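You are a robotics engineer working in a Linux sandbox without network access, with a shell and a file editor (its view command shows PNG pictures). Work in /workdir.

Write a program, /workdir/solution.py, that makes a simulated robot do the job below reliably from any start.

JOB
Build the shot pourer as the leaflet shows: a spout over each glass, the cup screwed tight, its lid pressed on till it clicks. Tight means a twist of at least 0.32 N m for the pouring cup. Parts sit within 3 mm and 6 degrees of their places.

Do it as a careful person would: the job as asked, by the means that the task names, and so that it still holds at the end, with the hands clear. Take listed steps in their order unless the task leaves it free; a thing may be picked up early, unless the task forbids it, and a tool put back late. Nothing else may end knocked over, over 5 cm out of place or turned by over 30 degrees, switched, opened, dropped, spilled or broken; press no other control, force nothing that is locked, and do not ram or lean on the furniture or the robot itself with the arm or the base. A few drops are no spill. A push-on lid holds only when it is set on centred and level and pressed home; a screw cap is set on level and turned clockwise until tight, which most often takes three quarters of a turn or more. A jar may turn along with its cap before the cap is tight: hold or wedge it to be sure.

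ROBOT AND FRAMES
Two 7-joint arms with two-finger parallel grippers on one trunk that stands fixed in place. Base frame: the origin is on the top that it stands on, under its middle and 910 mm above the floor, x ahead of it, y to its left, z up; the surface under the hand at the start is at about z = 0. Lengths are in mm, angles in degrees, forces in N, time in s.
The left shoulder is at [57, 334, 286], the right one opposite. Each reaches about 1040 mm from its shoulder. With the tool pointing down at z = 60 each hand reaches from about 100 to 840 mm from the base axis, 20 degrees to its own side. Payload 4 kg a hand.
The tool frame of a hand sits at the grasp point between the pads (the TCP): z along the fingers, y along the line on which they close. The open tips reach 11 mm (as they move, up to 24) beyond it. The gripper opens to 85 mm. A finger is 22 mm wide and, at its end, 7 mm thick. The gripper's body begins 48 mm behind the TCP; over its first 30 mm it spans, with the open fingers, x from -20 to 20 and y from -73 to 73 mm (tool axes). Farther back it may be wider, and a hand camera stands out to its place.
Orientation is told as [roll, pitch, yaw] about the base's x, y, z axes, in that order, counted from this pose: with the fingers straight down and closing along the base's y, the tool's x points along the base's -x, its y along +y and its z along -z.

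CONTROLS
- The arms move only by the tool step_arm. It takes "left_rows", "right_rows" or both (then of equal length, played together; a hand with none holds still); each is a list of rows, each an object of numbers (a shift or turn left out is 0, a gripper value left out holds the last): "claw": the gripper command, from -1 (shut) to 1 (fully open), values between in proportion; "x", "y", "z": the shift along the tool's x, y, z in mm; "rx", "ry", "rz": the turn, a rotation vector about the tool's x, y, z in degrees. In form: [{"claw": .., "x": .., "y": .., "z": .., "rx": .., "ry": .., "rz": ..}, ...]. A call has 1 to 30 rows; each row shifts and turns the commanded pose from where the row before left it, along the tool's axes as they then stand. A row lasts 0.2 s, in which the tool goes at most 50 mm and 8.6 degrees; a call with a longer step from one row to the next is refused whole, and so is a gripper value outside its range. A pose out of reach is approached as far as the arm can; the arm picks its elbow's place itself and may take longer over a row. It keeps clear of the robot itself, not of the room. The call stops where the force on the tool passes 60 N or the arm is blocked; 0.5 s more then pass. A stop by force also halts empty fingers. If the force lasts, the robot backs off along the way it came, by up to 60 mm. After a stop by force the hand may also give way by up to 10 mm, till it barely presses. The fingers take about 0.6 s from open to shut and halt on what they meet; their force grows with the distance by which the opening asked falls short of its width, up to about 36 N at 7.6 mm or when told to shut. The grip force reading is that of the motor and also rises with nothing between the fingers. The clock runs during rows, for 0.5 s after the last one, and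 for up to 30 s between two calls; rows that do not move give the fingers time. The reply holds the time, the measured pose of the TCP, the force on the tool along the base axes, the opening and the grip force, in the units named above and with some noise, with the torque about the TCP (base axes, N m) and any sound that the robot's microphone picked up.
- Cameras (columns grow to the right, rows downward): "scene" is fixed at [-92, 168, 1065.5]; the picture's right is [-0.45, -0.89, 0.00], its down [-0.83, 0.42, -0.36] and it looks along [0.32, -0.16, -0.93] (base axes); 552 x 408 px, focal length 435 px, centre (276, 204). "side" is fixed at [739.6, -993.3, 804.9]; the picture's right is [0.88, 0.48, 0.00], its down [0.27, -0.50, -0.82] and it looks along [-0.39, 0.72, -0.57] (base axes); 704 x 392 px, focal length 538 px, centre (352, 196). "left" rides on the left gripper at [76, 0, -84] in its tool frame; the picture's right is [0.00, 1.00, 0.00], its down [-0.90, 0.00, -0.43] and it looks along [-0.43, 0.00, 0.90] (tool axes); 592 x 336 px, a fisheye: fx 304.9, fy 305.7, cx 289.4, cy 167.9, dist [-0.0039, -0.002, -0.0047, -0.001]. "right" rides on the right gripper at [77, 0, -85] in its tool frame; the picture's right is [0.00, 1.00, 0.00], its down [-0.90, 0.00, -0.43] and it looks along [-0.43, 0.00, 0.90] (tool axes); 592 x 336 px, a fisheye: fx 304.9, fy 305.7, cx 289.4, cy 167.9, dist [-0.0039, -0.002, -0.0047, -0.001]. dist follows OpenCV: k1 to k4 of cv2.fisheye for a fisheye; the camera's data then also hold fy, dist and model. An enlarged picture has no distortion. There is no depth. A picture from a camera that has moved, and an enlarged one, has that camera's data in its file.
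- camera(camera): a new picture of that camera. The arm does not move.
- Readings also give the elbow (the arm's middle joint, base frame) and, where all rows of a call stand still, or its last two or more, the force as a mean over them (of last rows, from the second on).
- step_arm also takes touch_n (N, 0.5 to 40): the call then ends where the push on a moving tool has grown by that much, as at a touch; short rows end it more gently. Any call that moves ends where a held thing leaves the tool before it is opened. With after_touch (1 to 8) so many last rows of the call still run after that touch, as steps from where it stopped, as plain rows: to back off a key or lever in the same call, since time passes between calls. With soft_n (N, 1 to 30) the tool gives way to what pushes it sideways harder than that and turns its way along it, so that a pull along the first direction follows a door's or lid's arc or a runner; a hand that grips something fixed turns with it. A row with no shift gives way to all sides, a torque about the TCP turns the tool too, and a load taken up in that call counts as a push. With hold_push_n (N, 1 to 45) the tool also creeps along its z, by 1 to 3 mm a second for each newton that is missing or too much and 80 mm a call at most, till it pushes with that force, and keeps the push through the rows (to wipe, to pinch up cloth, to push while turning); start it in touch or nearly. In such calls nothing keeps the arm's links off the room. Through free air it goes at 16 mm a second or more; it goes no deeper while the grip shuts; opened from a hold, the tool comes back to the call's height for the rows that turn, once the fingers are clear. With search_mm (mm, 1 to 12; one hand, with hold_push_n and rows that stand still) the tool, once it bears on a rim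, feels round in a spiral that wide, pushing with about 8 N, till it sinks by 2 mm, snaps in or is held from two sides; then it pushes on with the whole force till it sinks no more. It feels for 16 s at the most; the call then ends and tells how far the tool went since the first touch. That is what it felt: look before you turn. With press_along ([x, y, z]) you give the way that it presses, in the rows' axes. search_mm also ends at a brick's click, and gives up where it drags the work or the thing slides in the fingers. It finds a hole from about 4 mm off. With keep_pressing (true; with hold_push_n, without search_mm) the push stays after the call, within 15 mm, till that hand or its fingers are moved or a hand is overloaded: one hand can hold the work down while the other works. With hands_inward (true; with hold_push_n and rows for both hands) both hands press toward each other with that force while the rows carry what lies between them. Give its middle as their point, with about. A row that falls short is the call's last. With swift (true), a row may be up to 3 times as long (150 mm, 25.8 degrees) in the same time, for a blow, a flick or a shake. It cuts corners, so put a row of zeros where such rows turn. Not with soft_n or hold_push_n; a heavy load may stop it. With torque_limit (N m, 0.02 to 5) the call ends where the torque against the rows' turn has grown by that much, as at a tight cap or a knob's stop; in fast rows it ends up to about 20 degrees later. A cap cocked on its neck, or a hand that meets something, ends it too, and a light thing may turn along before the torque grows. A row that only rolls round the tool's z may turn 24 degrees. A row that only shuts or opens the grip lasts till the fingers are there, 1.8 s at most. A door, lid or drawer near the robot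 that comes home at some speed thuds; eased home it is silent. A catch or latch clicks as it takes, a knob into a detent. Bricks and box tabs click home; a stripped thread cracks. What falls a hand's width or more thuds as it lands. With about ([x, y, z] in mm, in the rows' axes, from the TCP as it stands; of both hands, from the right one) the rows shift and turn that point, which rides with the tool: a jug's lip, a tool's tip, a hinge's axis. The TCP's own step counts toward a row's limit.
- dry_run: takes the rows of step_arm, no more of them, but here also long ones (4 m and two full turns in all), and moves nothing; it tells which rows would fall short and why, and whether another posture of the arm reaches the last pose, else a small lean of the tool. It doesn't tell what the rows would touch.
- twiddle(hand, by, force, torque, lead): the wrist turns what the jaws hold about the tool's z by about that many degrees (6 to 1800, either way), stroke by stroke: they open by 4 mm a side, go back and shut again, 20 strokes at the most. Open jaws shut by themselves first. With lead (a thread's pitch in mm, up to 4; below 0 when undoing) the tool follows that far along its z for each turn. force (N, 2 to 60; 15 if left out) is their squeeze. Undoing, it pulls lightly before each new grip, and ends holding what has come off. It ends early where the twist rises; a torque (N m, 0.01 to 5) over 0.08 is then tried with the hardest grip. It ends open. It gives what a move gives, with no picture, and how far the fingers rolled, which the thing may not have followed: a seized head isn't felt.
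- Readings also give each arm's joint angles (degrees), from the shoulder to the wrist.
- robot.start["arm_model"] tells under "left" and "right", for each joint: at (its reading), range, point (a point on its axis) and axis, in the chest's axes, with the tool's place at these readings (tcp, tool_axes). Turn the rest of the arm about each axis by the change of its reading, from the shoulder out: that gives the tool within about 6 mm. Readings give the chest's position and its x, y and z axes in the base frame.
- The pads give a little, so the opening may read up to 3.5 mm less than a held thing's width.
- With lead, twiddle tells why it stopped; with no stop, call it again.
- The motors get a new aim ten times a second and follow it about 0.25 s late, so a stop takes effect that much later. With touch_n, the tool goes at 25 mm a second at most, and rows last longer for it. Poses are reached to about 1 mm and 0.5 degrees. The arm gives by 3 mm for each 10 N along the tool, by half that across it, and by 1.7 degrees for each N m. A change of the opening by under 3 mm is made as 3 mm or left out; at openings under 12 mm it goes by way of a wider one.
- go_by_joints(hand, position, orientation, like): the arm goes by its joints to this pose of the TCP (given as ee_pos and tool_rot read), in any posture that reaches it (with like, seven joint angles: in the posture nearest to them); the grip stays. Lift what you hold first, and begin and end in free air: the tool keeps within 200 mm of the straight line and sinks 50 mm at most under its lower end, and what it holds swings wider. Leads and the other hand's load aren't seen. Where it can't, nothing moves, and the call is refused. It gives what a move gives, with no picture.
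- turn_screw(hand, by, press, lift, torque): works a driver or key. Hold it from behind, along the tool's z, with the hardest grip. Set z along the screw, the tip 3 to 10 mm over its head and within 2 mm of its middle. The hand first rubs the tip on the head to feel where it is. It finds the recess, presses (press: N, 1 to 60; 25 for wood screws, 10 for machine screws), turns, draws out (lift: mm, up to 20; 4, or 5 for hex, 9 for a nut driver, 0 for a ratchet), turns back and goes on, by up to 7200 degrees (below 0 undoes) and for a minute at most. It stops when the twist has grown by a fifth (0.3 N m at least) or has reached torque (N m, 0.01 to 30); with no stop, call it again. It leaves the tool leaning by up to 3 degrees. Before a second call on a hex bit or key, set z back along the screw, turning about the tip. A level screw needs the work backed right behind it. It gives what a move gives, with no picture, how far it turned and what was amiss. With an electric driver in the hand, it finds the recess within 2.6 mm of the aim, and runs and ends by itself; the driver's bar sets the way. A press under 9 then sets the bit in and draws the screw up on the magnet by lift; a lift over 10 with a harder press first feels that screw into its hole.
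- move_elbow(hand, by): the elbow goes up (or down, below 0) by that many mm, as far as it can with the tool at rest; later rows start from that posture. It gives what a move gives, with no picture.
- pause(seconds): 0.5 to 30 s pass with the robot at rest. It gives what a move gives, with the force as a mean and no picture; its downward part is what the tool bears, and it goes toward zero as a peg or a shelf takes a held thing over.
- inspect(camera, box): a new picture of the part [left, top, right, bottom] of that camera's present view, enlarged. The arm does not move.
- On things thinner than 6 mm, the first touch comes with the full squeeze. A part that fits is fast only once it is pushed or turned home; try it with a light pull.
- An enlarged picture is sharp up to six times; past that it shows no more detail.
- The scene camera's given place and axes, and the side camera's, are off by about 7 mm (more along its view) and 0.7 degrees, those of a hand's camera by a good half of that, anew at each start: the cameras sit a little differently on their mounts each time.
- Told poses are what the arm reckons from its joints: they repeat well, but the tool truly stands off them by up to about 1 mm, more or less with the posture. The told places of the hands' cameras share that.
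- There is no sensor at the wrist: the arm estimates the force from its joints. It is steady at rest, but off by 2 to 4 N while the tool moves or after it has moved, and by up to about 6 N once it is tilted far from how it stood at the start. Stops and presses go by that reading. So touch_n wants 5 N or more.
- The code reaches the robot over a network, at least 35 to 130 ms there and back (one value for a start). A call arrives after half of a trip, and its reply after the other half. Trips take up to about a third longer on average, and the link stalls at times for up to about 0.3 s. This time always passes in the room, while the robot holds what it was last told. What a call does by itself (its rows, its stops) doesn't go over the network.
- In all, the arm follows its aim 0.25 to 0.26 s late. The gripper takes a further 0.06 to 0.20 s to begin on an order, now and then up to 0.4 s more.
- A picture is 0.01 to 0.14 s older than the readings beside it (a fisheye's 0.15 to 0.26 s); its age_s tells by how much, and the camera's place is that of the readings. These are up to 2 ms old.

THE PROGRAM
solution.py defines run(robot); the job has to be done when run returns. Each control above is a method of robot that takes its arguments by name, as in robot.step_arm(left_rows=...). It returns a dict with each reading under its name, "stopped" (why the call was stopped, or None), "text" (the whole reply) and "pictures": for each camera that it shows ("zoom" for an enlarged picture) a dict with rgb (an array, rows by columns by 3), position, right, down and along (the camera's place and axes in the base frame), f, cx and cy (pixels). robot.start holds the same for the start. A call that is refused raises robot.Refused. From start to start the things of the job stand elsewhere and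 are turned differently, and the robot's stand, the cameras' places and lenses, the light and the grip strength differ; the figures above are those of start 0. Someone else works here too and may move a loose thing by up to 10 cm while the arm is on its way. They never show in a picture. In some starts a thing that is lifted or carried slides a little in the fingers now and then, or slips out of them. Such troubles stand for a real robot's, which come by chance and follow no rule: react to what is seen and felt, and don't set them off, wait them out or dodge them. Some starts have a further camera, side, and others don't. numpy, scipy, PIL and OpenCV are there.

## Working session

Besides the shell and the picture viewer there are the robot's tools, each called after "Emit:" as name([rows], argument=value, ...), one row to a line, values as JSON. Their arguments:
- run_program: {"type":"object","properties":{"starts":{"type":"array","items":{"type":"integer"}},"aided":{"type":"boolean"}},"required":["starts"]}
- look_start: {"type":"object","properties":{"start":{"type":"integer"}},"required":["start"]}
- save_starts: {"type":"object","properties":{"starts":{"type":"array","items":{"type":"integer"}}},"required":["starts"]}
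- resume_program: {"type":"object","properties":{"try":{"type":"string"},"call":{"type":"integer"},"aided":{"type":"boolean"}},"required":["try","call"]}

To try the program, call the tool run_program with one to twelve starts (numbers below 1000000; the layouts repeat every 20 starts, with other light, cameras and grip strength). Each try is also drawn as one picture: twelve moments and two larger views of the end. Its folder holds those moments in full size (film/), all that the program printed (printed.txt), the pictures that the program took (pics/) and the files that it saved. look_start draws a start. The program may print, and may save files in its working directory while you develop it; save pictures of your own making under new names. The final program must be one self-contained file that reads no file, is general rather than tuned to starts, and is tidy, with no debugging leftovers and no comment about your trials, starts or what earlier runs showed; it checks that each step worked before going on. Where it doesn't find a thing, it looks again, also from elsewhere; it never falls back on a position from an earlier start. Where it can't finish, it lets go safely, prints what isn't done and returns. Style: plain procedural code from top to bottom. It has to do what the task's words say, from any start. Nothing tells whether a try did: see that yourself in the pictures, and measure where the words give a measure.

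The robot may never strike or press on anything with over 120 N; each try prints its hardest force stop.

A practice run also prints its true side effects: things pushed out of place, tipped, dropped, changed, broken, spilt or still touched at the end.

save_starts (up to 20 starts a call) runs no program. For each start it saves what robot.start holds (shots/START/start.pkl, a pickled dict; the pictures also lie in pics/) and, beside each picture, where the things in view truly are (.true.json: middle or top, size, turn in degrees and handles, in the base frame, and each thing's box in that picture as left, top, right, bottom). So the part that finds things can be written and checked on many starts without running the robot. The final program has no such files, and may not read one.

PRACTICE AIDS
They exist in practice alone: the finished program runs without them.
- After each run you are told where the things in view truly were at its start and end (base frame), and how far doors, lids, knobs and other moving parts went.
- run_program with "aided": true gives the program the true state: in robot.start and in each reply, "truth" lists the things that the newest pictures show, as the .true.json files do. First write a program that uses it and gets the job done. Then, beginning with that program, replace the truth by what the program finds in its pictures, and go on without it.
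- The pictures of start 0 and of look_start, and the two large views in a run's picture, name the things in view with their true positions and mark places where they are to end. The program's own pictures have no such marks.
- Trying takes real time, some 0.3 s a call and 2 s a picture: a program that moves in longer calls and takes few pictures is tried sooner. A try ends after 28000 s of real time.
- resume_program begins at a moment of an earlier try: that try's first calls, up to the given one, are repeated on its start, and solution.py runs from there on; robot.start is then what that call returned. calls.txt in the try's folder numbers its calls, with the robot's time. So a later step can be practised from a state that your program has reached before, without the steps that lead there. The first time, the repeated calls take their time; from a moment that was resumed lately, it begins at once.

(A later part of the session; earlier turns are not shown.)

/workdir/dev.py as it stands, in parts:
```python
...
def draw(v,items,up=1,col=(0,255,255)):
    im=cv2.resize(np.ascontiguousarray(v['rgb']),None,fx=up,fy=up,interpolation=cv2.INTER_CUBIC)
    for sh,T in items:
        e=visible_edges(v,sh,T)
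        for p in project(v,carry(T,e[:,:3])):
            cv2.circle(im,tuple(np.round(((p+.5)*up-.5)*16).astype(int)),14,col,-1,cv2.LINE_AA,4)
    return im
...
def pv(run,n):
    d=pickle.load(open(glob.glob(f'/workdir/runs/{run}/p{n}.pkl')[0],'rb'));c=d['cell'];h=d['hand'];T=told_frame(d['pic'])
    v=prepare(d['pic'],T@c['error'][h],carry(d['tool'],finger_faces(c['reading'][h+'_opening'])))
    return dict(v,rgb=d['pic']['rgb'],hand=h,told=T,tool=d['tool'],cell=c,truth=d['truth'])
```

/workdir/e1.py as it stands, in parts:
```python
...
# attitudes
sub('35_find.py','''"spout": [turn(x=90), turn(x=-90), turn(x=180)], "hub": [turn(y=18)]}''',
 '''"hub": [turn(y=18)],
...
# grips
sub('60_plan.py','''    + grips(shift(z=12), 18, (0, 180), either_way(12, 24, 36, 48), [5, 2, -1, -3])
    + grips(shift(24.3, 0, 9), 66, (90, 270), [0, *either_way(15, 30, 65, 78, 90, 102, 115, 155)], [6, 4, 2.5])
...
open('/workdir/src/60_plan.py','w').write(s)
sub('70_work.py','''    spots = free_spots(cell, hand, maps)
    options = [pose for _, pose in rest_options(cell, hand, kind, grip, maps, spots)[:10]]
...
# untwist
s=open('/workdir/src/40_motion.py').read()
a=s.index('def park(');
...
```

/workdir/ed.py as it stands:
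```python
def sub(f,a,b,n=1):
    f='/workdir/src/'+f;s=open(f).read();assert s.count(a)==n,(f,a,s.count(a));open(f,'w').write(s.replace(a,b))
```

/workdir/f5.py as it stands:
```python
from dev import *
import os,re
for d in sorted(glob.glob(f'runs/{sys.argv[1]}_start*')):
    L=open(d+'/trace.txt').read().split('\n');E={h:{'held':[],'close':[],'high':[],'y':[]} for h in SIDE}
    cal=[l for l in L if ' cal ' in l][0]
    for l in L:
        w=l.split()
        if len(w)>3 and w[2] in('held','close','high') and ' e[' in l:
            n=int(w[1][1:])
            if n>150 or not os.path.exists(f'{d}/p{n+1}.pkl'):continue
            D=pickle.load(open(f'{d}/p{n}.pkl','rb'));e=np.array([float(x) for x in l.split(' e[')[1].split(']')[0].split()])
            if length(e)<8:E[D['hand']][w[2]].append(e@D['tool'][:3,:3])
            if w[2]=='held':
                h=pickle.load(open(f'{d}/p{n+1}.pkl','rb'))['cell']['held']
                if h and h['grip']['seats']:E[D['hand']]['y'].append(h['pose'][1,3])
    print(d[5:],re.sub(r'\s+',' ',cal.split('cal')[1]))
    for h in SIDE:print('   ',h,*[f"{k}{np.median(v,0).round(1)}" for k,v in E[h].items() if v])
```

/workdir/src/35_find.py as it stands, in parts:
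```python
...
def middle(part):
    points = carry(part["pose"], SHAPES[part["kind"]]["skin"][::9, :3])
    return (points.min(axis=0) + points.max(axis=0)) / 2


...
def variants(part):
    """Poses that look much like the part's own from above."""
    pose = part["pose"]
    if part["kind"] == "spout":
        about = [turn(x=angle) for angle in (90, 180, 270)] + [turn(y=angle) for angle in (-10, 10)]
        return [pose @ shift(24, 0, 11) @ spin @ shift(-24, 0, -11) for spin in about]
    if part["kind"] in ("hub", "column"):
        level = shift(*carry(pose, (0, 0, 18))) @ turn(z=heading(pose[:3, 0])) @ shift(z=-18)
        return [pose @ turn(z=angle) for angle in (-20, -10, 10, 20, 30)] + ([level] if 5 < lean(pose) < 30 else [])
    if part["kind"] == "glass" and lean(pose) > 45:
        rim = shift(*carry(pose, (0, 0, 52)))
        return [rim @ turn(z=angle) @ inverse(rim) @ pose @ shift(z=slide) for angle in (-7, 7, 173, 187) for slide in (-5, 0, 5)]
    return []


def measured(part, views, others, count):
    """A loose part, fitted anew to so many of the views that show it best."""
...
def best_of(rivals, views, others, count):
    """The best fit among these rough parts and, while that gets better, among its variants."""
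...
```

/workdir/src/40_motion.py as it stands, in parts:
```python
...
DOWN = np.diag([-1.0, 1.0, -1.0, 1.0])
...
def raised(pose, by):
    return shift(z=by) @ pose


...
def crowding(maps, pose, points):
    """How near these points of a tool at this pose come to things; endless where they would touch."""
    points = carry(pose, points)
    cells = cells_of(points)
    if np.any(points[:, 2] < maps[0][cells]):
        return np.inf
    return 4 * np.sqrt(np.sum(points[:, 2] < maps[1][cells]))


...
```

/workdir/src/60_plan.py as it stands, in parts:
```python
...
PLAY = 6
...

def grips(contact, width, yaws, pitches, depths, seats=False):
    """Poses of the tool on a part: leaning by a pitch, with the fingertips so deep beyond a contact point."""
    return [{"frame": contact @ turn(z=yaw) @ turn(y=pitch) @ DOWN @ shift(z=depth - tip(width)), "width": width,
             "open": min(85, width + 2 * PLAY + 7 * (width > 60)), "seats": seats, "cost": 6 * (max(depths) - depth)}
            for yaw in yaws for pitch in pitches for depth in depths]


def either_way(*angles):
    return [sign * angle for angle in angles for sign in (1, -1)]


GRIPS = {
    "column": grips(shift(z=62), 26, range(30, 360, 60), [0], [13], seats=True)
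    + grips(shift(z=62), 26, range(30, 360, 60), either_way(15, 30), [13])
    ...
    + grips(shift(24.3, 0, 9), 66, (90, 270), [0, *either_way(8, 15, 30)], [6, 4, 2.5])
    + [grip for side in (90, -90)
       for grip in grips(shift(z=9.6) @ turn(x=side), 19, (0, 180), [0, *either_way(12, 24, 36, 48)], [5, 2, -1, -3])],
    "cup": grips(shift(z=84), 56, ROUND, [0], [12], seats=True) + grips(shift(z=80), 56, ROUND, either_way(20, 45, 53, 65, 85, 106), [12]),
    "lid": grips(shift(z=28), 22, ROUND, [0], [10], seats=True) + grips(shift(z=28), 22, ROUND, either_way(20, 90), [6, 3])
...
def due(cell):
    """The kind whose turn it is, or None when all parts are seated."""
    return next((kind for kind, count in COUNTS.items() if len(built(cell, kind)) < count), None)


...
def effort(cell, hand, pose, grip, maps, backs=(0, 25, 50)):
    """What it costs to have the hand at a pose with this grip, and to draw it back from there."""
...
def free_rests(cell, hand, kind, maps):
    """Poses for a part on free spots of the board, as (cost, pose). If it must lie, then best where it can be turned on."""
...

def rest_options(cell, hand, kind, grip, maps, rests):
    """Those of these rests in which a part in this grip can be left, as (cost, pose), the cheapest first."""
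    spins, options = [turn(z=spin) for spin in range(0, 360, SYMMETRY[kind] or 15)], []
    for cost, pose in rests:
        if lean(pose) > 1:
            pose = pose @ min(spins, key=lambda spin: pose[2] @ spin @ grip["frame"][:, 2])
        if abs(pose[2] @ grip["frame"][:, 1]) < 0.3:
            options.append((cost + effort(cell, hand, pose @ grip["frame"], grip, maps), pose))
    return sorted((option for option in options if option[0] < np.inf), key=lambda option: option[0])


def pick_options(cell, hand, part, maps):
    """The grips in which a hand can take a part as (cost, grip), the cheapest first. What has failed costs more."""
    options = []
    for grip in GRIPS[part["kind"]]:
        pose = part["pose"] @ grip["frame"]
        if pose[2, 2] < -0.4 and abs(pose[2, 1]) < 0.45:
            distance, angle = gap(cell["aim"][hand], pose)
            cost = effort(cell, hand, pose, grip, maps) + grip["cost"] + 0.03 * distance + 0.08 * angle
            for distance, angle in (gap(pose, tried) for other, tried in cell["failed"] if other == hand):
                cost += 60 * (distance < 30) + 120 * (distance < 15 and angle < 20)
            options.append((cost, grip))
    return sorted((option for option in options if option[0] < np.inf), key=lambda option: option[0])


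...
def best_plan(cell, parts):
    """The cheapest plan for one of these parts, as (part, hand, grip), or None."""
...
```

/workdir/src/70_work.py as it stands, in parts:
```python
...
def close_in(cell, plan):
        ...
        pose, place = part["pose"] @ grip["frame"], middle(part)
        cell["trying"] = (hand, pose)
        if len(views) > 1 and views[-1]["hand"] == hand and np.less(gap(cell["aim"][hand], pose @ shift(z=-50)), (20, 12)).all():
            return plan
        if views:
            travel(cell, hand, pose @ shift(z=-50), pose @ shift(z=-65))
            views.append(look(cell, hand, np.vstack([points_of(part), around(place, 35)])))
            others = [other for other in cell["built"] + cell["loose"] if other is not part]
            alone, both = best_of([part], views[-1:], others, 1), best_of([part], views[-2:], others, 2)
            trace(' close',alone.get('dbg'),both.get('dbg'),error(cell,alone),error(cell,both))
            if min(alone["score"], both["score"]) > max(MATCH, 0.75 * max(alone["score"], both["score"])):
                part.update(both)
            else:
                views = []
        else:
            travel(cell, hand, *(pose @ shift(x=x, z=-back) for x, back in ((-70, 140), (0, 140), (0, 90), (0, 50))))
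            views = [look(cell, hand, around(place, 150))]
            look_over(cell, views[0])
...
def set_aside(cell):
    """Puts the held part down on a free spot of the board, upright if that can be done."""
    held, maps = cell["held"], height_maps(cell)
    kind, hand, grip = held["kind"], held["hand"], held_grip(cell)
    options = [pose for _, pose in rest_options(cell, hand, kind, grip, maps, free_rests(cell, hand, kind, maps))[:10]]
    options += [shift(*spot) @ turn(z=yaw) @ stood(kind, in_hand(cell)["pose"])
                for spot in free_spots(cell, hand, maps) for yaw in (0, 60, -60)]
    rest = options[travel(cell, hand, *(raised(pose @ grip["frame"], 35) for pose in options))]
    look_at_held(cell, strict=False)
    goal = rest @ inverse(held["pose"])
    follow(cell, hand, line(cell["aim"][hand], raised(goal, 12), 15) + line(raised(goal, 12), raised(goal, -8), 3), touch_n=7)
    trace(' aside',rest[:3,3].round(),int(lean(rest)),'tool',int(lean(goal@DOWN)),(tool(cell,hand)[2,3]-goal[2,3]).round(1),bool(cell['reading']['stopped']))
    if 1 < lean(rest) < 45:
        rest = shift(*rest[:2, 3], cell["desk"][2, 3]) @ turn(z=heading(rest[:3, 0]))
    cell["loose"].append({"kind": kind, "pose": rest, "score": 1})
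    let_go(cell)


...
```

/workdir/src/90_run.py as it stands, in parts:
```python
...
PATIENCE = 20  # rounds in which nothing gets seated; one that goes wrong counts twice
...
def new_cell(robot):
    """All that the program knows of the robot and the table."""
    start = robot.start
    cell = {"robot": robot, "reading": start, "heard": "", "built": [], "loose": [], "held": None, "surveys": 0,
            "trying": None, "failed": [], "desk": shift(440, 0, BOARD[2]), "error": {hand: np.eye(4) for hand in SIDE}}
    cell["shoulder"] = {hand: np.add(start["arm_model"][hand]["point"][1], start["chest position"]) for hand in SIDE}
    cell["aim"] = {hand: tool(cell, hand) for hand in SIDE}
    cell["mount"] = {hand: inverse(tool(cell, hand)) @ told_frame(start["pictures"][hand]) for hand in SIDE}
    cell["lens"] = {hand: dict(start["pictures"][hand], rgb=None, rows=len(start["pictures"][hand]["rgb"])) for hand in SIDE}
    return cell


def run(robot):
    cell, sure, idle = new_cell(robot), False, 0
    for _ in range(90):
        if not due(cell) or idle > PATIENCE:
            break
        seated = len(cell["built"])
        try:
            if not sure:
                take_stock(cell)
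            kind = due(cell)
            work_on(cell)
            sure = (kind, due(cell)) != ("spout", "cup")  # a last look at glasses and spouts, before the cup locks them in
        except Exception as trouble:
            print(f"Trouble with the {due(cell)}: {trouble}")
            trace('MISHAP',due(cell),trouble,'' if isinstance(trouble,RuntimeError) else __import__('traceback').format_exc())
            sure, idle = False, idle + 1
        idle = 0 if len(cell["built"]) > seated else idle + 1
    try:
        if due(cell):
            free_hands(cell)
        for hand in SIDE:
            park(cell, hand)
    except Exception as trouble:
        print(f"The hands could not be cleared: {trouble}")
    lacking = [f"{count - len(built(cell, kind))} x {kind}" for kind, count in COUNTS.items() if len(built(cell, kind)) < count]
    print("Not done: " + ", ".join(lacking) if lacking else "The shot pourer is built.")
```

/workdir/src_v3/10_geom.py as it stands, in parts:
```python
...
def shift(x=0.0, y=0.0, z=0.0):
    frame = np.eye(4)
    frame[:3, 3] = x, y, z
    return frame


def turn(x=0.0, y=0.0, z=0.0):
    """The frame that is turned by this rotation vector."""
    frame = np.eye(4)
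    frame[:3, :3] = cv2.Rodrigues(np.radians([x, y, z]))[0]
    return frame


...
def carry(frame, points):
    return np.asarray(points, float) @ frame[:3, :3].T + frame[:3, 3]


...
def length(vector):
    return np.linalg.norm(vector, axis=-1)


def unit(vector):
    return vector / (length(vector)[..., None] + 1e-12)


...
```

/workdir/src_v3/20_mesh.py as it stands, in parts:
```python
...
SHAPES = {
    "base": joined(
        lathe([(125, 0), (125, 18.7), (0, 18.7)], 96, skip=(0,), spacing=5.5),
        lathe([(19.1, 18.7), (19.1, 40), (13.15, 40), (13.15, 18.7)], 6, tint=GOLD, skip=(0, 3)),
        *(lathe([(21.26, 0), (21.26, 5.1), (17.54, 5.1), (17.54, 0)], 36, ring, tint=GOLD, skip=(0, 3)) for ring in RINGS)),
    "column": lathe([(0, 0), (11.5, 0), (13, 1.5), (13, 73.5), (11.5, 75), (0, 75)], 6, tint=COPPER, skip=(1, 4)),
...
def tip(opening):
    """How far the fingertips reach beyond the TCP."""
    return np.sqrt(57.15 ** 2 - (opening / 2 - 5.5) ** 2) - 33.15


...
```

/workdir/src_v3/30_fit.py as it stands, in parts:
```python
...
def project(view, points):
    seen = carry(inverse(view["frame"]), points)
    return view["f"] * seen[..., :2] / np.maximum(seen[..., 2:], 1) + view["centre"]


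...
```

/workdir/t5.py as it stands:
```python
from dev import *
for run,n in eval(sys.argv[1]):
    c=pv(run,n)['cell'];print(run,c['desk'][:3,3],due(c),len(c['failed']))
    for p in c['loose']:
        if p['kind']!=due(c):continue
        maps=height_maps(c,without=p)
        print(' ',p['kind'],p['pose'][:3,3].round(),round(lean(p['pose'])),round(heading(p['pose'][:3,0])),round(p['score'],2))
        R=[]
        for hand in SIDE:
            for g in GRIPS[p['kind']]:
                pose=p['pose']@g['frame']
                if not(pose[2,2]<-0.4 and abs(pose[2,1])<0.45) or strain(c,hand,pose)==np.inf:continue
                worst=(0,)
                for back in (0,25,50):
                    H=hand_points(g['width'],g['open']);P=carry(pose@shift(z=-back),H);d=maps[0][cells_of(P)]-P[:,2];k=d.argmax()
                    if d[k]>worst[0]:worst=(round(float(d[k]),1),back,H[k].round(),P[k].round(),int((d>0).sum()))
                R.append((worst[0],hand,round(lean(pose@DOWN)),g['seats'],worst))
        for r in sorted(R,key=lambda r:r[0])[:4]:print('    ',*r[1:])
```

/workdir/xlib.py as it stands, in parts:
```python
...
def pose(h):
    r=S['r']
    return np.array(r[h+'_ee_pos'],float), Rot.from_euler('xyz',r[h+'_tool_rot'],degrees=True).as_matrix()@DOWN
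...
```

```bash
cd /workdir && python sm.py 022 | cut -c1-600; python f5.py 022; grep pads runs/022_start*/trace.txt | cut -c10-100
```

```text
022_start41 1187s CO HU GLx6 SPx4 asidep118 SP asidep130x21
022_start44 1096s co#p27 CO HU GLx5 ![glass the fingers did not close on it]p79 GL SPx5 asidep139x4 SP CU <snap> LI
022_start63 1194s CO HU GLx5 ![glass the left hand has no way to its work]p76 asidep88 GL SPx2 ![slip]p114 SPx2 asidep142 SP ![spout it looks different each time]p157 ![spout no hand can get hold of it]p167 ![spout it looks different each time]p182 ![spout no hand can get hold of it]p192x2 ![spout it looks different each time]p217 ![spout no hand can get hold of it]p227x2
022_start67 1361s CO HU GLx5 asidep78 GL SP asidep98x3 SP asidep119 SP touchp133 ![spout the fingers met something on their way]p133 SP asidep153x3 SP ![spout it is no longer where it was]p170 ![spout it looks different each time]p185 ![spout no hand can get hold of it]p193x5 ![spout it looks different each time]p244 ![spout no hand can get hold of it]p252x2
022_start70 1344s asidep22 CO asidep34 HU GLx2 <thud> ![slip]p61 GLx3 asidep97x2 GL SPx3 asidep137 ![slip]p139x2 SP asidep170x6 SP asidep204 SP CU <snap> LI
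022_start74 1110s CO HU GLx5 asidep78 GL SPx3 asidep114 SP asidep128 SP touchp141 ![spout the fingers met something on their way]p141 SP CU li#p183 <snap> LI
022_start75 1242s co#p27 CO HU GLx5 asidep83 GL SP ![slip]p102 SP ![slip]p120 SPx2 asidep148 SP asidep160x4 sp#p181 SP CU <snap> LI
022_start77 1053s co#p27 CO asidep33 HU GLx2 gl#p66 GLx4 sp#p101 SPx4 asidep131 SP asidep143x3 SP CU <snap> li#p185 LI
022_start41  8 [340.11 68.79 1.48 29.9 4.35 -1.65 3.28 0.04 -0.47 0.28 0.02 3.58 -2.77 0.19 0.65 -0.05] 0.57
    left held[-0.2  0.9 -0.3] close[ 0.1  1.2 -0.5] high[ 0.6  1.5 -0.5] y-0.1
    right held[2.  1.  0.5] close[2.9 1.1 0.3] high[1.5 1.2 0. ] y-0.4
022_start44  8 [339.77 70.24 -0.08 29.73 -0.03 0.12 -6.27 -0.34 -0.15 0.25 1.42 0.23 3.43 0.02 -0.15 0.35] 0.57
    left held[ 0.1 -0.1  0.4] close[ 0.4  0.  -0. ] high[0.3 0.4 0.8] y0.1
    right held[ 0.4  0.2 -0.5] close[ 0.9  0.1 -0.1] high[0.9 0.8 0.5] y0.2
022_start63  8 [338.98 -29.46 -0.1 29.99 0.53 -1.97 4.8 0.24 -0.09 0.32 0.71 2.09 3.49 -0.36 0.02 -0.09] 0.25
    left held[-1.  -0.4 -0.5] close[-0.5 -0.3 -0.2] high[-0.5 -0.5  0. ] y0.4
    right held[-0.6 -0.8 -0.4] close[-1.4 -0.4 -0. ] high[-1.  -0.7  0.1] y0.1
022_start67  8 [330.7 -40.62 1.13 27.17 0.69 1.11 -9.24 0.44 -0.08 0.06 -4.19 1.55 -3.04 -0.03 -0.31 -0.37] 0.44
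    left held[-1.1  0.1 -0.7] close[-1.1 -0.1 -0.9] high[-0.1 -0.4 -0.5] y0.7
    right held[-0.9 -1.2 -0.1] close[-0.6 -1.  -0.1] high[-0.8 -1.2  0. ] y0.1
022_start70  8 [340.05 -80.62 0.87 29.86 -2.31 -2.9 -2.84 -0.43 -0.6 0.04 -2.14 -1.04 -1.71 0.29 0.27 0.16] 0.57
    left held[ 0.1  0.6 -0.2] close[ 0.2  0.  -0.3] high[ 0.1 -0.1 -0.3] y-0.2
    right held[0.8 0.8 0.1] close[ 1.3  0.9 -0.4] high[0.5 0.8 0. ] y-0.2
022_start74  8 [356.21 -71.71 -0.58 37.79 4.62 0.47 1.61 -0.11 0.19 0.09 1.12 -2.22 6.73 -0.22 -0.1 -0.08] 0.34
    left held[-0.5 -0.7 -0.7] close[-0.7 -0.6 -0.6] high[-0.7 -0.1 -0.3] y0.1
    right held[ 0.9 -0.8 -0.6] close[ 0.6 -0.8 -0.5] high[ 0.3 -0.6 -0.1] y0.5
022_start75  8 [340.1 -31.33 0.76 29.78 -2.02 -2.25 -1.5 0.14 -0.06 0.47 5.3 0.36 5.77 -0.43 0.13 0.11] 0.4
    left held[ 0.3  0.8 -0.5] close[ 0.6  0.4 -0.2] high[0.9 0.6 0. ] y-0.2
    right held[ 1.   1.1 -0.2] close[ 0.1  1.1 -0.3] high[-0.2  1.1 -0.1] y-0.6
022_start77  8 [340.3 19.08 -0.02 29.89 -0.43 -0.67 -1.02 0.11 0.04 -0.12 -1.11 -2.47 5.34 -0.12 -0.31 0.18] 0.33
    left held[0.3 0.2 0.3] close[0.7 0.  0.3] high[ 0.5 -0.3  0.1] y-0.1
    right held[ 0.2  0.9 -0.6] close[-0.5  1.1 -0.8] high[-0.7  1.2 -1.2] y-0.1
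start41/trace.txt:54 p10 pads left 0.81 [ 1.   0.1 -1.7]
start41/trace.txt:54 p10 pads right 0.8 [-0.6 -2.2 -2.3]
start44/trace.txt:67 p10 pads left 0.76 [ 0.5 -0.5 -0.3]
start44/trace.txt:67 p10 pads right 0.86 [-1.6  0.7 -0.5]
start63/trace.txt:50 p10 pads left 0.83 [ 0.5  0.7 -0.1]
start63/trace.txt:50 p10 pads right 0.85 [1.4 0.7 0. ]
start67/trace.txt:53 p10 pads left 0.75 [ 0.6  2.  -1. ]
start67/trace.txt:53 p10 pads right 0.79 [ 0.6 -0.3 -1.4]
start70/trace.txt:57 p10 pads left 0.83 [ 0.6 -0.3 -0.8]
start70/trace.txt:57 p10 pads right 0.83 [-0.8 -0.9 -1.1]
start74/trace.txt:57 p10 pads left 0.83 [ 0.1 -0.2  1. ]
start74/trace.txt:57 p10 pads right 0.85 [0.8 2.1 1. ]
start75/trace.txt:58 p10 pads left 0.87 [ 0.5  0.3 -0.7]
start75/trace.txt:58 p10 pads right 0.87 [-0.9 -0.6 -0.7]
start77/trace.txt:65 p10 pads left 0.86 [-0.8 -0.6 -1. ]
start77/trace.txt:65 p10 pads right 0.86 [-0.5 -0.   0.2]
```

```bash
cd /workdir && grep -v "carrier\|elbow\|  line\|lower" runs/022_start41/trace.txt | awk '$1>640' | cut -c1-170 | head -60
```

```text
642 p134  held 0.94 [ 0.4 -0.1 -0.6] [-0.5 -0.6 -0.6] e[ 1.2 -2.8  0.8] t91/91
645 p134  aside [ 355. -285.   19.] 90 tool 56 -0.4 True
648 p134 plan spout right 849 aside [ 354. -263.   33.] lean 54 w 19
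653 p135  high (0.71, 0.9) e[ 0.2 -2.2  0.5] t89/90
653 p135 plan spout right 861 aside [ 353. -264.   34.] lean 57 w 19
658 p136  close (0.89, 0.95) (0.83, 0.98) e[ 0.7 -2.9  1.9] t89/90 e[ 1.  -3.2  1.1] t88/90
658 p136 plan spout right 849 aside [ 354. -266.   34.] lean 54 w 19
666 p136  grip 20.1 [0.5 0.4]
667 p137  held 0.93 [-2.2  0.  -1.4] [-0.5 -0.9  0.2] e[ 0.4 -3.   1.5] t88/89
672 p138  held 0.95 [-0.  -0.1  0.1] [-0.4  0.  -0.5] e[ 1.1 -2.8  0.7] t91/91
675 p138  aside [ 355. -285.   19.] 90 tool 55 0.0 True
678 p138 plan spout right 848 aside [ 354. -263.   33.] lean 54 w 19
682 p139  high (0.69, 0.9) e[ 0.6 -2.1  0.6] t90/90
682 p139 plan spout right 863 aside [ 353. -264.   34.] lean 57 w 19
687 p140  close (0.9, 0.95) (0.84, 0.96) e[ 0.9 -2.8  2.1] t89/90 e[ 1.3 -3.1  1.1] t90/90
687 p140 plan spout right 850 aside [ 355. -266.   34.] lean 54 w 19
695 p140  grip 20.1 [0.7 0.4]
697 p141  held 0.92 [-1.7  0.1 -1.4] [-0.3  0.2  1. ] e[ 0.6 -2.6  1.1] t89/90
701 p142  held 0.93 [-0.   0.   0.1] [-0.  -0.2 -0.1] e[ 1.4 -3.   1. ] t90/91
704 p142  aside [ 355. -285.   19.] 90 tool 54 0.6 True
707 p142 plan spout right 849 aside [ 354. -263.   33.] lean 54 w 19
711 p143  high (0.78, 0.9) e[ 0.7 -1.6  2.4] t90/90
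711 p143 plan spout right 850 aside [ 354. -265.   35.] lean 53 w 19
716 p144  close (0.91, 0.95) (0.85, 0.96) e[ 1.1 -2.7  2.1] t89/90 e[ 1.4 -3.   1.1] t90/90
716 p144 plan spout right 849 aside [ 355. -266.   34.] lean 54 w 19
723 p144  grip 20.1 [0.4 0.3]
725 p145  held 0.96 [-2.5 -0.1 -1.8] [-0.5 -1.3 -0.5] e[ 0.7 -2.9  0.9] t91/90
729 p146  held 0.97 [-0.1 -0.1  0. ] [-0.4  0.2 -0.4] e[ 1.1 -3.1  0.5] t91/89
733 p146  aside [ 355. -285.   19.] 90 tool 55 -0.1 True
735 p146 plan spout right 849 aside [ 354. -263.   33.] lean 54 w 19
740 p147  high (0.7, 0.9) e[-0.2 -2.5  0.4] t89/90
740 p147 plan spout right 863 aside [ 352. -264.   34.] lean 57 w 19
745 p148  close (0.9, 0.95) (0.82, 0.96) e[ 0.3 -2.9  2. ] t89/90 e[ 0.4 -3.   1.5] t89/90
745 p148 plan spout right 850 aside [ 353. -266.   35.] lean 54 w 19
752 p148  grip 20.1 [0.6 0.3]
754 p149  held 0.91 [-2.   0.2 -1.3] [-0.5  0.6  1.3] e[ 0.5 -2.5  1.6] t87/90
758 p150  held 0.94 [ 0.   0.  -0.2] [-0.1  0.7  0.1] e[ 0.4 -3.2  1.4] t90/92
761 p150  aside [ 355. -285.   19.] 90 tool 53 0.8 True
764 p150 plan spout right 848 aside [ 354. -263.   33.] lean 54 w 19
768 p151  high (0.7, 0.93) e[-0.2 -1.5  0.7] t90/90
768 p151 plan spout right 862 aside [ 353. -264.   34.] lean 57 w 19
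773 p152  close (0.9, 0.96) (0.85, 0.97) e[ 0.1 -2.6  2.2] t89/90 e[ 0.6 -3.   0.7] t90/90
773 p152 plan spout right 850 aside [ 354. -266.   34.] lean 54 w 19
781 p152  grip 20.1 [0.9 0.2]
783 p153  held 0.92 [-2.9 -0.1 -1.6] [-0.5 -0.9  0.3] e[ 1.5 -3.   0.1] t90/90
787 p154  held 0.95 [-0.  -0.1  0.2] [-0.4 -0.5 -0.5] e[ 1.  -3.1  0.1] t90/90
790 p154  aside [ 355. -285.   19.] 90 tool 55 -0.4 True
793 p154 plan spout right 849 aside [ 354. -263.   33.] lean 54 w 19
797 p155  high (0.72, 0.92) e[ 0.4 -2.3  0.4] t89/90
797 p155 plan spout right 864 aside [ 353. -264.   34.] lean 57 w 19
802 p156  close (0.89, 0.95) (0.84, 0.96) e[ 0.6 -2.5  2. ] t89/90 e[ 0.8 -2.7  1.5] t89/90
802 p156 plan spout right 850 aside [ 354. -265.   35.] lean 54 w 19
810 p156  grip 20.1 [0.3 0.4]
812 p157  held 0.92 [-2.5  0.  -1.6] [-0.6 -0.6  0.5] e[ 0.8 -2.9  0.6] t88/90
816 p158  held 0.94 [-0.1 -0.1 -0. ] [-0.4  0.3 -0.4] e[ 1.2 -3.4  0.7] t91/91
820 p158  aside [ 355. -285.   19.] 90 tool 54 0.0 True
822 p158 plan spout right 849 aside [ 354. -263.   33.] lean 54 w 19
826 p159  high (0.69, 0.9) e[-0.5 -1.6  0.6] t89/90
826 p159 plan spout right 862 aside [ 352. -264.   34.] lean 57 w 19
832 p160  close (0.89, 0.96) (0.75, 0.97) e[ 0.4 -2.3  2.1] t89/90 e[ 0.7 -2.6  1. ] t87/90
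```

```bash
cd /workdir && grep -v "carrier\|elbow\|  line\|lower" runs/022_start63/trace.txt | grep " p1[4-6][0-9] " | cut -c1-150 | tail -22; python t5.py "[('022_start63',168),('022_start67',194)]"; grep -v "carrier\|elbow\|  line\|lower" runs/022_start67/trace.txt | grep " p1[6-9][0-9] " | cut -c1-150 | tail -24
```

```text
749 p150 plan spout right 862 aside [ 163. -333.   40.] lean 42 w 19
756 p151  high (0.43, 0.56) e[-2.1  0.9  5.5] t93/90
756 p151 plan spout right 844 aside [ 163. -333.   41.] lean 41 w 19
759 p152  close (0.43, 0.33) (0.7, 0.98) e[-1.9  0.9  6.3] t92/90 e[-0.2  0.7  1.8] t90/90
759 p152 plan spout right 841 aside [ 163. -333.   41.] lean 41 w 19
763 p153  high (0.43, 0.56) e[-1.8  0.8  5.8] t92/90
763 p153 plan spout right 844 aside [ 163. -332.   41.] lean 40 w 19
767 p154  close (0.42, 0.33) (0.46, 0.6) e[-1.7  0.5  6.5] t92/90 e[-0.8  0.5  6.5] t93/90
767 p154 plan spout right 840 aside [ 163. -332.   41.] lean 40 w 19
771 p155  high (0.42, 0.57) e[-1.5  0.7  5.8] t92/90
771 p155 plan spout right 843 aside [ 163. -332.   41.] lean 40 w 19
774 p156  close (0.44, 0.33) (0.68, 0.98) e[-1.5  0.6  6.6] t92/90 e[-0.2  0.5  1.9] t91/90
774 p156 plan spout right 840 aside [ 163. -332.   41.] lean 40 w 19
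779 p157  high (0.45, 0.58) e[-1.3  0.6  6.1] t92/90
779 p157 plan spout right 843 aside [ 163. -332.   41.] lean 40 w 19
779 p157 MISHAP spout it looks different each time 
797 p165 survey [442. -30.] [('cu', 63, 449, -253, 0), ('sp', 70, 171, -331, 87), ('li', 66, 300, -289, 0)]
797 p165 plan spout right 936 aside [ 170. -332.   34.] lean 53 w 19
818 p166  high (0.46, 0.54) e[ 0.5 -0.1  5.5] t88/90
818 p166 plan spout right 897 aside [ 166. -332.   35.] lean 47 w 19
822 p167  close (0.6, 0.7) (0.75, 0.96) e[-0.3  0.6  5.6] t87/90 e[-0.2  0.2  0.9] t90/90
822 p167 MISHAP spout no hand can get hold of it 
022_start63 [441.66 -30.06   8.85] spout 3
  spout [ 152. -317.   11.] 90 -19 0.82
     right 41 False (3.2, 0, array([-11.,  20.,  23.]), array([ 165., -311.,    7.]), 6)
     right 41 False (3.2, 0, array([ 11., -20.,  23.]), array([ 165., -311.,    7.]), 6)
     right 41 False (3.5, 0, array([-11.,  20.,  16.]), array([ 165., -311.,    6.]), 14)
     right 41 False (3.5, 0, array([ 11., -20.,  16.]), array([ 165., -311.,    6.]), 14)
022_start67 [441.14 -28.12   9.35] spout 3
  spout [ 158. -303.   12.] 91 100 0.69
     left 45 False (3.8, 0, array([-11., -20.,  23.]), array([ 166., -291.,    7.]), 6)
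     left 45 False (3.8, 0, array([11., 20., 23.]), array([ 166., -291.,    7.]), 6)
     right 45 False (3.8, 0, array([11., 20., 23.]), array([ 166., -291.,    7.]), 6)
     left 45 False (5.2, 0, array([-11., -20.,  23.]), array([ 166., -292.,    5.]), 9)
909 p169  SEATED spout 0.75 [0.4 0.3 0.9] e[-1.1  2.3 -0.7] t2/4
909 p169 plan spout right 856 aside [ 551. -454.   43.] lean 30 w 19
921 p170 gone spout [ 551. -445.   20.] (0.01, 0.03)
921 p170 MISHAP spout it is no longer where it was 
942 p178 survey [441. -28.] [('cu', 81, 448, -253, 0), ('sp', 66, 150, -283, 89), ('li', 74, 462, -384, 0)]
942 p178 plan spout right 921 aside [ 149. -287.   36.] lean 46 w 19
962 p179  high (0.42, 0.52) e[-0.8 -2.4  6.7] t91/90
962 p179 plan spout right 918 aside [ 145. -288.   37.] lean 45 w 19
966 p180  close (0.45, 0.32) (0.68, 0.94) e[-0.9 -2.8  3.6] t90/90 e[-1.2  0.6  1.1] t91/90
966 p180 plan spout right 915 aside [ 145. -288.   37.] lean 45 w 19
971 p181  high (0.42, 0.51) e[-0.4 -2.7  7. ] t90/90
971 p181 plan spout left 908 aside [ 145. -285.   32.] lean 57 w 19
985 p182  close (0.34, 0.54) (0.59, 0.95) e[-1.  -2.6  6.7] t91/90 e[-1.3  3.2  4.3] t91/90
985 p182 plan spout left 879 aside [ 145. -285.   32.] lean 57 w 19
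989 p183  high (0.4, 0.55) e[-0.8 -2.7  7.1] t90/90
989 p183 plan spout left 880 aside [ 145. -285.   33.] lean 57 w 19
992 p184  close (0.34, 0.52) (0.65, 0.99) e[-1.1 -1.8  7.2] t91/90 e[-1.4  0.8 -0.2] t88/90
992 p184 plan spout left 879 aside [ 145. -285.   33.] lean 57 w 19
996 p185  high (0.41, 0.54) e[-0.7 -2.7  7.7] t90/90
996 p185 plan spout left 874 aside [ 145. -285.   33.] lean 55 w 19
996 p185 MISHAP spout it looks different each time 
1014 p185   untwist left [-40.2, 0.6, -13.5, 89.5, 0.3, 90.2, 105.0]
1029 p193 survey [441. -28.] [('cu', 65, 450, -252, 0), ('sp', 69, 146, -282, 90), ('li', 71, 462, -384, 0)]
1029 p193 MISHAP spout no hand can get hold of it 
```

```bash
cd /workdir && cat pm.py | head -12; cat > g6.py <<'EOF'
from dev import *
def trace(*a):pass
import dev;dev.trace=trace
ims=[]
for run,n in (('022_start63',151),('022_start63',152),('022_start67',179),('022_start67',180)):
    v=pv(run,n);c=pv(run,n+1)['cell']
    p=[p for p in v['cell']['loose'] if p['kind']=='spout'][0]
    b=best_of([p],[v],[],1)
    print(run,n,v['rgb'].shape,b['dbg'],b['pose'][:3,3].round(1),b['pose'][:3,:3].round(2).tolist(),[t for t in v['truth'] if 'spout' in t['name'] and t['centre'][2]<50][0]['centre'])
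    ray=unit(middle(b)-v['frame'][:3,3])
    for d in (3,6,9,12):
        m=measured(dict(b,pose=shift(*d*ray)@b['pose']),[v],[],1);print('   ',d,m['dbg'],middle(m).round(1))
    im=draw(v,[(SHAPES['spout'],b['pose'])],up=1)
    q=project(v,middle(b)).astype(int);r=int(v['f']*45/length(middle(b)-v['frame'][:3,3]))
    ims.append(cv2.resize(im[max(q[1]-r,0):q[1]+r,max(q[0]-r,0):q[0]+r],(400,400),interpolation=cv2.INTER_CUBIC))
cv2.imwrite('v/a.png',np.hstack(ims)[...,::-1])
EOF
python g6.py
```

```text
import sys,pickle,numpy as np,cv2
def tile(ims,out,cols,size=None):
    if size: ims=[cv2.resize(i,(int(i.shape[1]*size/i.shape[0]),size),interpolation=cv2.INTER_AREA) for i in ims]
    h=max(i.shape[0] for i in ims);w=max(i.shape[1] for i in ims)
    M=np.zeros((h*((len(ims)+cols-1)//cols),w*cols,3),np.uint8)
    for k,i in enumerate(ims):M[k//cols*h:k//cols*h+i.shape[0],k%cols*w:k%cols*w+i.shape[1]]=i
    cv2.imwrite(out,M[...,::-1])
if __name__=='__main__':
    ims=[]
    for f in sys.argv[4:]:
        i=np.ascontiguousarray(pickle.load(open(f,'rb'))['pic']['rgb']).copy();cv2.putText(i,f.split('/')[-1][:-4],(3,18),0,0.6,(255,255,0),1);ims.append(i)
    tile(ims,sys.argv[1],int(sys.argv[2]),int(sys.argv[3]))
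022_start63 151 (592, 592, 3) (0.43, 0.56) [ 149.2 -316.9   21.2] [[0.95, 0.07, -0.32], [-0.31, -0.07, -0.95], [-0.09, 0.99, -0.04]] [171.0, -335.0, 13.0]
    3 (0.41, 0.57) [ 166.4 -330.5   18.4]
    6 (0.43, 0.63) [ 164.5 -329.3   15.9]
    9 (0.44, 0.65) [ 162.8 -328.6   13.4]
    12 (0.44, 0.65) [ 161.1 -327.9   10.7]
022_start63 152 (592, 592, 3) (0.43, 0.33) [ 149.4 -316.9   21.2] [[0.95, 0.04, -0.31], [-0.31, -0.06, -0.95], [-0.06, 1.0, -0.04]] [171.0, -335.0, 13.0]
    3 (0.4, 0.32) [ 165.7 -330.5   19.2]
    6 (0.38, 0.33) [ 163.1 -329.5   17.9]
    9 (0.34, 0.33) [ 161.2 -327.7   16.4]
    12 (0.35, 0.31) [ 158.6 -326.5   14.9]
022_start67 179 (592, 592, 3) (0.42, 0.52) [ 158.6 -305.    17.9] [[-0.18, 0.04, -0.98], [0.97, -0.16, -0.19], [-0.17, -0.99, -0.01]] [145.0, -281.0, 7.0]
    3 (0.45, 0.54) [ 147.  -286.5   14.1]
    6 (0.48, 0.54) [ 147.3 -288.6   11.6]
    9 (0.49, 0.57) [ 147.6 -290.6    9.2]
    12 (0.47, 0.59) [ 147.9 -292.5    6.8]
022_start67 180 (592, 592, 3) (0.45, 0.32) [ 158.3 -304.8   17.6] [[-0.17, 0.05, -0.98], [0.94, -0.28, -0.18], [-0.29, -0.96, -0.0]] [145.0, -281.0, 7.0]
    3 (0.45, 0.34) [ 147.1 -287.6   12.1]
    6 (0.45, 0.35) [ 147.6 -290.6   10.6]
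    9 (0.46, 0.37) [ 148.1 -293.1    9.1]
    12 (0.48, 0.39) [ 148.6 -295.7    7.6]
```

View /workdir/v/a.png

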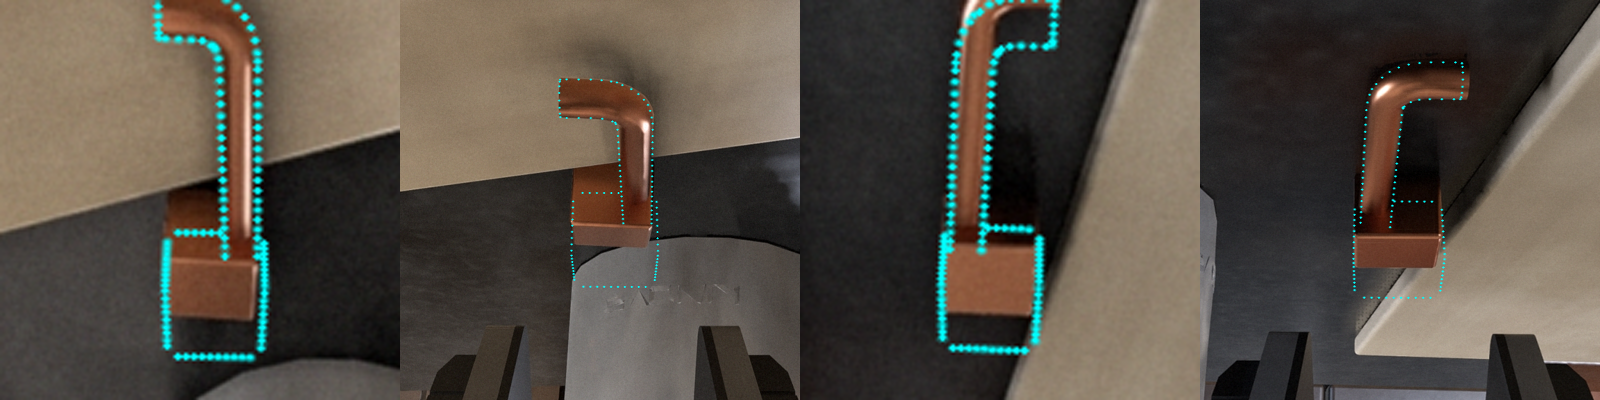

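```bash
cd /workdir && python - <<'EOF'
from ed import sub
sub('35_find.py','''        about = [turn(x=angle) for angle in (90, 180, 270)] + [turn(y=angle) for angle in (-10, 10)]
        return [pose @ shift(24, 0, 11) @ spin @ shift(-24, 0, -11) for spin in about]
''','''        across = unit(np.cross((0, 0, 1), pose[:3, 0]))
        return [pose @ shift(z=11) @ turn(x=angle) @ shift(z=-11) for angle in (90, 180, 270)] + [
            shift(*end) @ turn(*angle * across) @ shift(*-end) @ pose
            for end in carry(pose, [(0, 0, 10), (54, 0, 10)]) for angle in (-10, 10)]
''')
sub('70_work.py','''            alone, both = best_of([part], views[-1:], others, 1), best_of([part], views[-2:], others, 2)
''','''            both = best_of([part], views[-2:], others, 2)
            alone = best_of([part, both], views[-1:], others, 1)
''')
sub('60_plan.py','''def grips(contact, width, yaws, pitches, depths, seats=False):
    """Poses of the tool on a part: leaning by a pitch, with the fingertips so deep beyond a contact point."""
    return [{"frame": contact @ turn(z=yaw) @ turn(y=pitch) @ DOWN @ shift(z=depth - tip(width)), "width": width,
             "open": min(85, width + 2 * PLAY + 7 * (width > 60)), "seats": seats, "cost": 6 * (max(depths) - depth)}
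            for yaw in yaws for pitch in pitches for depth in depths]
''','''def grips(contact, width, yaws, pitches, depths, offsets=(0,), seats=False):
    """Poses of the tool on a part: leaning by a pitch, with the fingertips so deep beyond a contact point, and so far aside."""
    return [{"frame": contact @ turn(z=yaw) @ turn(y=pitch) @ DOWN @ shift(offset, 0, depth - tip(width)), "width": width,
             "open": min(85, width + 2 * PLAY + 7 * (width > 60)), "seats": seats, "cost": 6 * (9 - depth + abs(offset))}
            for yaw in yaws for pitch in pitches for depth in depths for offset in offsets]
''')
sub('60_plan.py','''    + [grip for side in (90, -90)
       for grip in grips(shift(z=9.6) @ turn(x=side), 19, (0, 180), [0, *either_way(12, 24, 36, 48)], [5, 2, -1, -3])],
''','''    + [grip for side in SPOUT_SIDES for grip in grips(side, 20, (0, 180), [0, *either_way(12, 24, 36, 48)], [5, 2, -1, -3])]
    + [grip for side, width in zip([shift(z=11), *SPOUT_SIDES], (18, 20, 20))
       for grip in grips(side, width, (0, 180), either_way(24, 36, 48, 56), [-1, -4], either_way(6, 10))],
''')
sub('60_plan.py','''GRIPS = {
''','''SPOUT_SIDES = [shift(z=10.2) @ turn(x=angle) for angle in either_way(90)]
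GRIPS = {
''')
sub('40_motion.py','''    if np.any(points[:, 2] < maps[0][cells]):
        return np.inf
    return 4 * np.sqrt(np.sum(points[:, 2] < maps[1][cells]))
''','''    room = np.min(points[:, 2] - maps[0][cells])
    return np.inf if room < 0 else 15 * max(0, 2.5 - room) + 4 * np.sqrt(np.sum(points[:, 2] < maps[1][cells]))
''')
sub('60_plan.py','''def rest_options(cell, hand, kind, grip, maps, rests):
    """Those of these rests in which a part in this grip can be left, as (cost, pose), the cheapest first."""''',
'''def rest_options(cell, hand, kind, grip, maps, rests, drop=0.0):
    """Those of these rests in which a part in this grip can be left, from so high, as (cost, pose), the cheapest first."""''')
sub('60_plan.py','''effort(cell, hand, pose @ grip["frame"], grip, maps), pose))
    return sorted((option for option in options if option[0] < np.inf), key=lambda option: option[0])


def pick_options(cell, hand, part, maps):
    """The grips in which a hand can take a part as (cost, grip), the cheapest first. What has failed costs more."""
    options = []
    for grip in GRIPS[part["kind"]]:
''','''effort(cell, hand, raised(pose, drop) @ grip["frame"], grip, maps), pose))
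    return sorted((option for option in options if option[0] < np.inf), key=lambda option: option[0])


def pick_options(cell, hand, part, maps):
    """The grips in which a hand can take a part as (cost, grip), the cheapest first.

    What has failed costs more. The longer nothing gets seated, the more the choice is varied."""
    options, chance = [], np.random.default_rng(cell["idle"])
    for grip in GRIPS[part["kind"]]:
        bonus = chance.uniform(0, 20 * max(0, cell["idle"] - 5))
''')
sub('60_plan.py''','''+ 0.03 * distance + 0.08 * angle
''','''+ 0.03 * distance + 0.08 * angle - bonus
''')
sub('70_work.py','''    options = [pose for _, pose in rest_options(cell, hand, kind, grip, maps, free_rests(cell, hand, kind, maps))[:10]]
''','''    options = [pose for _, pose in rest_options(cell, hand, kind, grip, maps, free_rests(cell, hand, kind, maps), 4)[:10]]
''')
sub('90_run.py','''    cell, sure, idle = new_cell(robot), False, 0
    for _ in range(90):
        if not due(cell) or idle > PATIENCE:''','''    cell, sure = new_cell(robot), False
    for _ in range(90):
        if not due(cell) or cell["idle"] > PATIENCE:''')
sub('90_run.py','''            sure, idle = False, idle + 1
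        idle = 0 if len(cell["built"]) > seated else idle + 1
''','''            sure = False
        cell["idle"] = 0 if len(cell["built"]) > seated else cell["idle"] + (1 if sure else 2)
''')
sub('90_run.py','''"surveys": 0,
''','''"surveys": 0, "idle": 0,
''')
EOF
sed -i 's/^    v=prepare(d\[.pic.\],T@c\[.error.\]/    c.setdefault("idle",0)\n&/' dev.py && tail -5 dev.py && sh build.sh && cat > g7.py <<'EOF'
from dev import *
import dev
def trace(*a):print('   ',*a)
dev.trace=trace
for run,n in (('022_start63',151),('022_start63',166),('022_start67',179),('022_start67',183)):
    v=pv(run,n);c=v['cell']
    p=[p for p in c['loose'] if p['kind']=='spout'][0]
    b=best_of([p],[v],[],1);p.update(b)
    print(run,n,b['dbg'],middle(b).round(1),b['pose'][:3,3].round(1),[t for t in v['truth'] if 'spout' in t['name'] and t['centre'][2]<50][0]['centre'])
    v2=pv(run,n+1);b=best_of([p],[v,v2],[],2);a=best_of([p,b],[v2],[],1);print('  ',b['dbg'],a['dbg'],middle(b).round(1));p.update(b)
    c['failed']=[];t=time.time();pl=best_plan(c,[p]);print(time.time()-t,pl and pl[2]['cost'])
EOF
python g7.py
```

```text
def pv(run,n):
    d=pickle.load(open(glob.glob(f'/workdir/runs/{run}/p{n}.pkl')[0],'rb'));c=d['cell'];h=d['hand'];T=told_frame(d['pic'])
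    c.setdefault("idle",0)
    v=prepare(d['pic'],T@c['error'][h],carry(d['tool'],finger_faces(c['reading'][h+'_opening'])))
    return dict(v,rgb=d['pic']['rgb'],hand=h,told=T,tool=d['tool'],cell=c,truth=d['truth'])
022_start63 151 (0.72, 0.98) [ 168.9 -331.2   10.8] [ 150.6 -316.5   10.8] [171.0, -335.0, 13.0]
   (0.69, 0.98) (0.67, 0.92) [ 169.7 -331.5   11.8]
    plan spout right 933 aside [ 164. -332.   34.] lean 48 w 20
1.2798480987548828 114
022_start63 166 (0.7, 0.96) [ 169.5 -331.9   10.7] [ 151.3 -317.2   10.5] [171.0, -335.0, 13.0]
   (0.75, 0.96) (0.83, 0.96) [ 169.8 -332.    10.9]
    plan spout right 920 aside [ 164. -332.   34.] lean 48 w 20
1.212599754333496 114
022_start67 179 (0.7, 0.95) [ 146.9 -284.8    7. ] [ 158.5 -305.5    8.4] [145.0, -281.0, 7.0]
   (0.66, 0.95) (0.74, 0.68) [ 146.2 -281.5   10.6]
    plan spout left 1394 aside [ 145. -287.   35.] lean 55 w 20
1.2490038871765137 138
022_start67 183 (0.63, 0.96) [ 146.2 -282.5    8. ] [ 157.8 -303.9    8. ] [145.0, -281.0, 7.0]
   (0.66, 0.99) (0.66, 0.98) [ 145.9 -281.1    9.6]
    plan spout left 1327 aside [ 147. -292.   37.] lean 43 w 20
1.7821900844573975 138
```

```bash
cd /workdir && ls runs/022_start77/film | tail -5; grep -h "twiddle\|press\|SEATED cup\|SEATED lid\|centre\|in lid" runs/022_start77/trace.txt runs/022_start74/trace.txt | cut -c1-200; python -c "
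from PIL import Image
im=Image.open('runs/022_start77/film.png');print(im.size)"
```

```text
07_472s.png
08_657s.png
09_769s.png
10_910s.png
11_1058s.png
910 p173   twiddle [ 1.7 -1.8 91.2] [-0.4, 0.2, 1.0] [-0.25, -0.11, -0.05] 70.4  {'fingers rolled': 600.0, 'strokes': 5}
966 p173   twiddle [ 2.6 -0.8 91.2] [0.2, -0.3, -0.3] [-0.25, -0.01, 0.02] 70.0 the twist at the wrist rose to the torque asked for {'fingers rolled': 491.0, 'strokes': 6}
978 p173   twiddle [ 2.5 -0.8 91.2] [-0.1, 0.4, 0.0] [-0.25, -0.1, -0.04] 70.4 the twist at the wrist rose to the torque asked for {'fingers rolled': 1.0, 'strokes': 2}
983 p174  centre -0.3
983 p176  SEATED cup 0.65 [0.3 0.8 0.4] e[ 1.7 -1.5 -0.3] t0/0
1019 p182  in lid 0 [0.8 7.9 0.4] right
1049 p185  in lid 1 [2.4 0.9 2.9] right
1053 p187  SEATED lid 0.91 [0.2 1.1 1.8] [342.  19. 234.] t2
981 p171   twiddle [ 0.1 -0.8 91.1] [-1.4, -0.7, 0.1] [0.09, -0.19, -0.09] 70.4  {'fingers rolled': 600.0, 'strokes': 4}
1035 p171   twiddle [ 1.3  0.8 91. ] [-2.2, -0.3, -2.0] [-0.08, -0.44, 0.02] 70.4 the twist at the wrist rose to the torque asked for {'fingers rolled': 486.0, 'strokes': 5}
1047 p171   twiddle [ 1.   0.6 91. ] [0.1, 0.4, -0.1] [-0.04, -0.24, -0.14] 70.0 the twist at the wrist rose to the torque asked for {'fingers rolled': 11.0, 'strokes': 2}
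1052 p172  centre -0.3
1052 p174  SEATED cup 0.61 [0.2 0.6 0.5] e[-0.2  1.6  0.2] t0/0
1086 p180  in lid 0 [1.2 7.2 1.1] right
1101 p183  in lid 1 [0.8 1.8 2. ] right
1102 p183   press [-5.9 -1.4  1.7] [-1.4, -0.8, 3.8] [-0.1, -0.39, -0.08] 22.0  
1103 p183   press [-5.5 -1.2  1.6] [-1.7, -0.8, 7.0] [-0.13, -0.46, -0.11] 22.0  
1104 p183   press [-6.  -1.5  1.6] [-1.4, -1.1, 9.1] [-0.09, -0.5, -0.15] 22.0  
1105 p183   press [-5.3 -0.9  1.4] [-2.4, -1.5, 11.0] [-0.05, -0.57, -0.14] 22.0  
1106 p183   press [-5.6 -0.8  0.4] [-1.6, -0.9, 11.9] [-0.14, -0.54, -0.16] 22.0  {'heard': 'snap'}
1110 p185  SEATED lid 0.84 [0.4 1.  0.4] [356. -71. 235.] t0
(1280, 1000)
```

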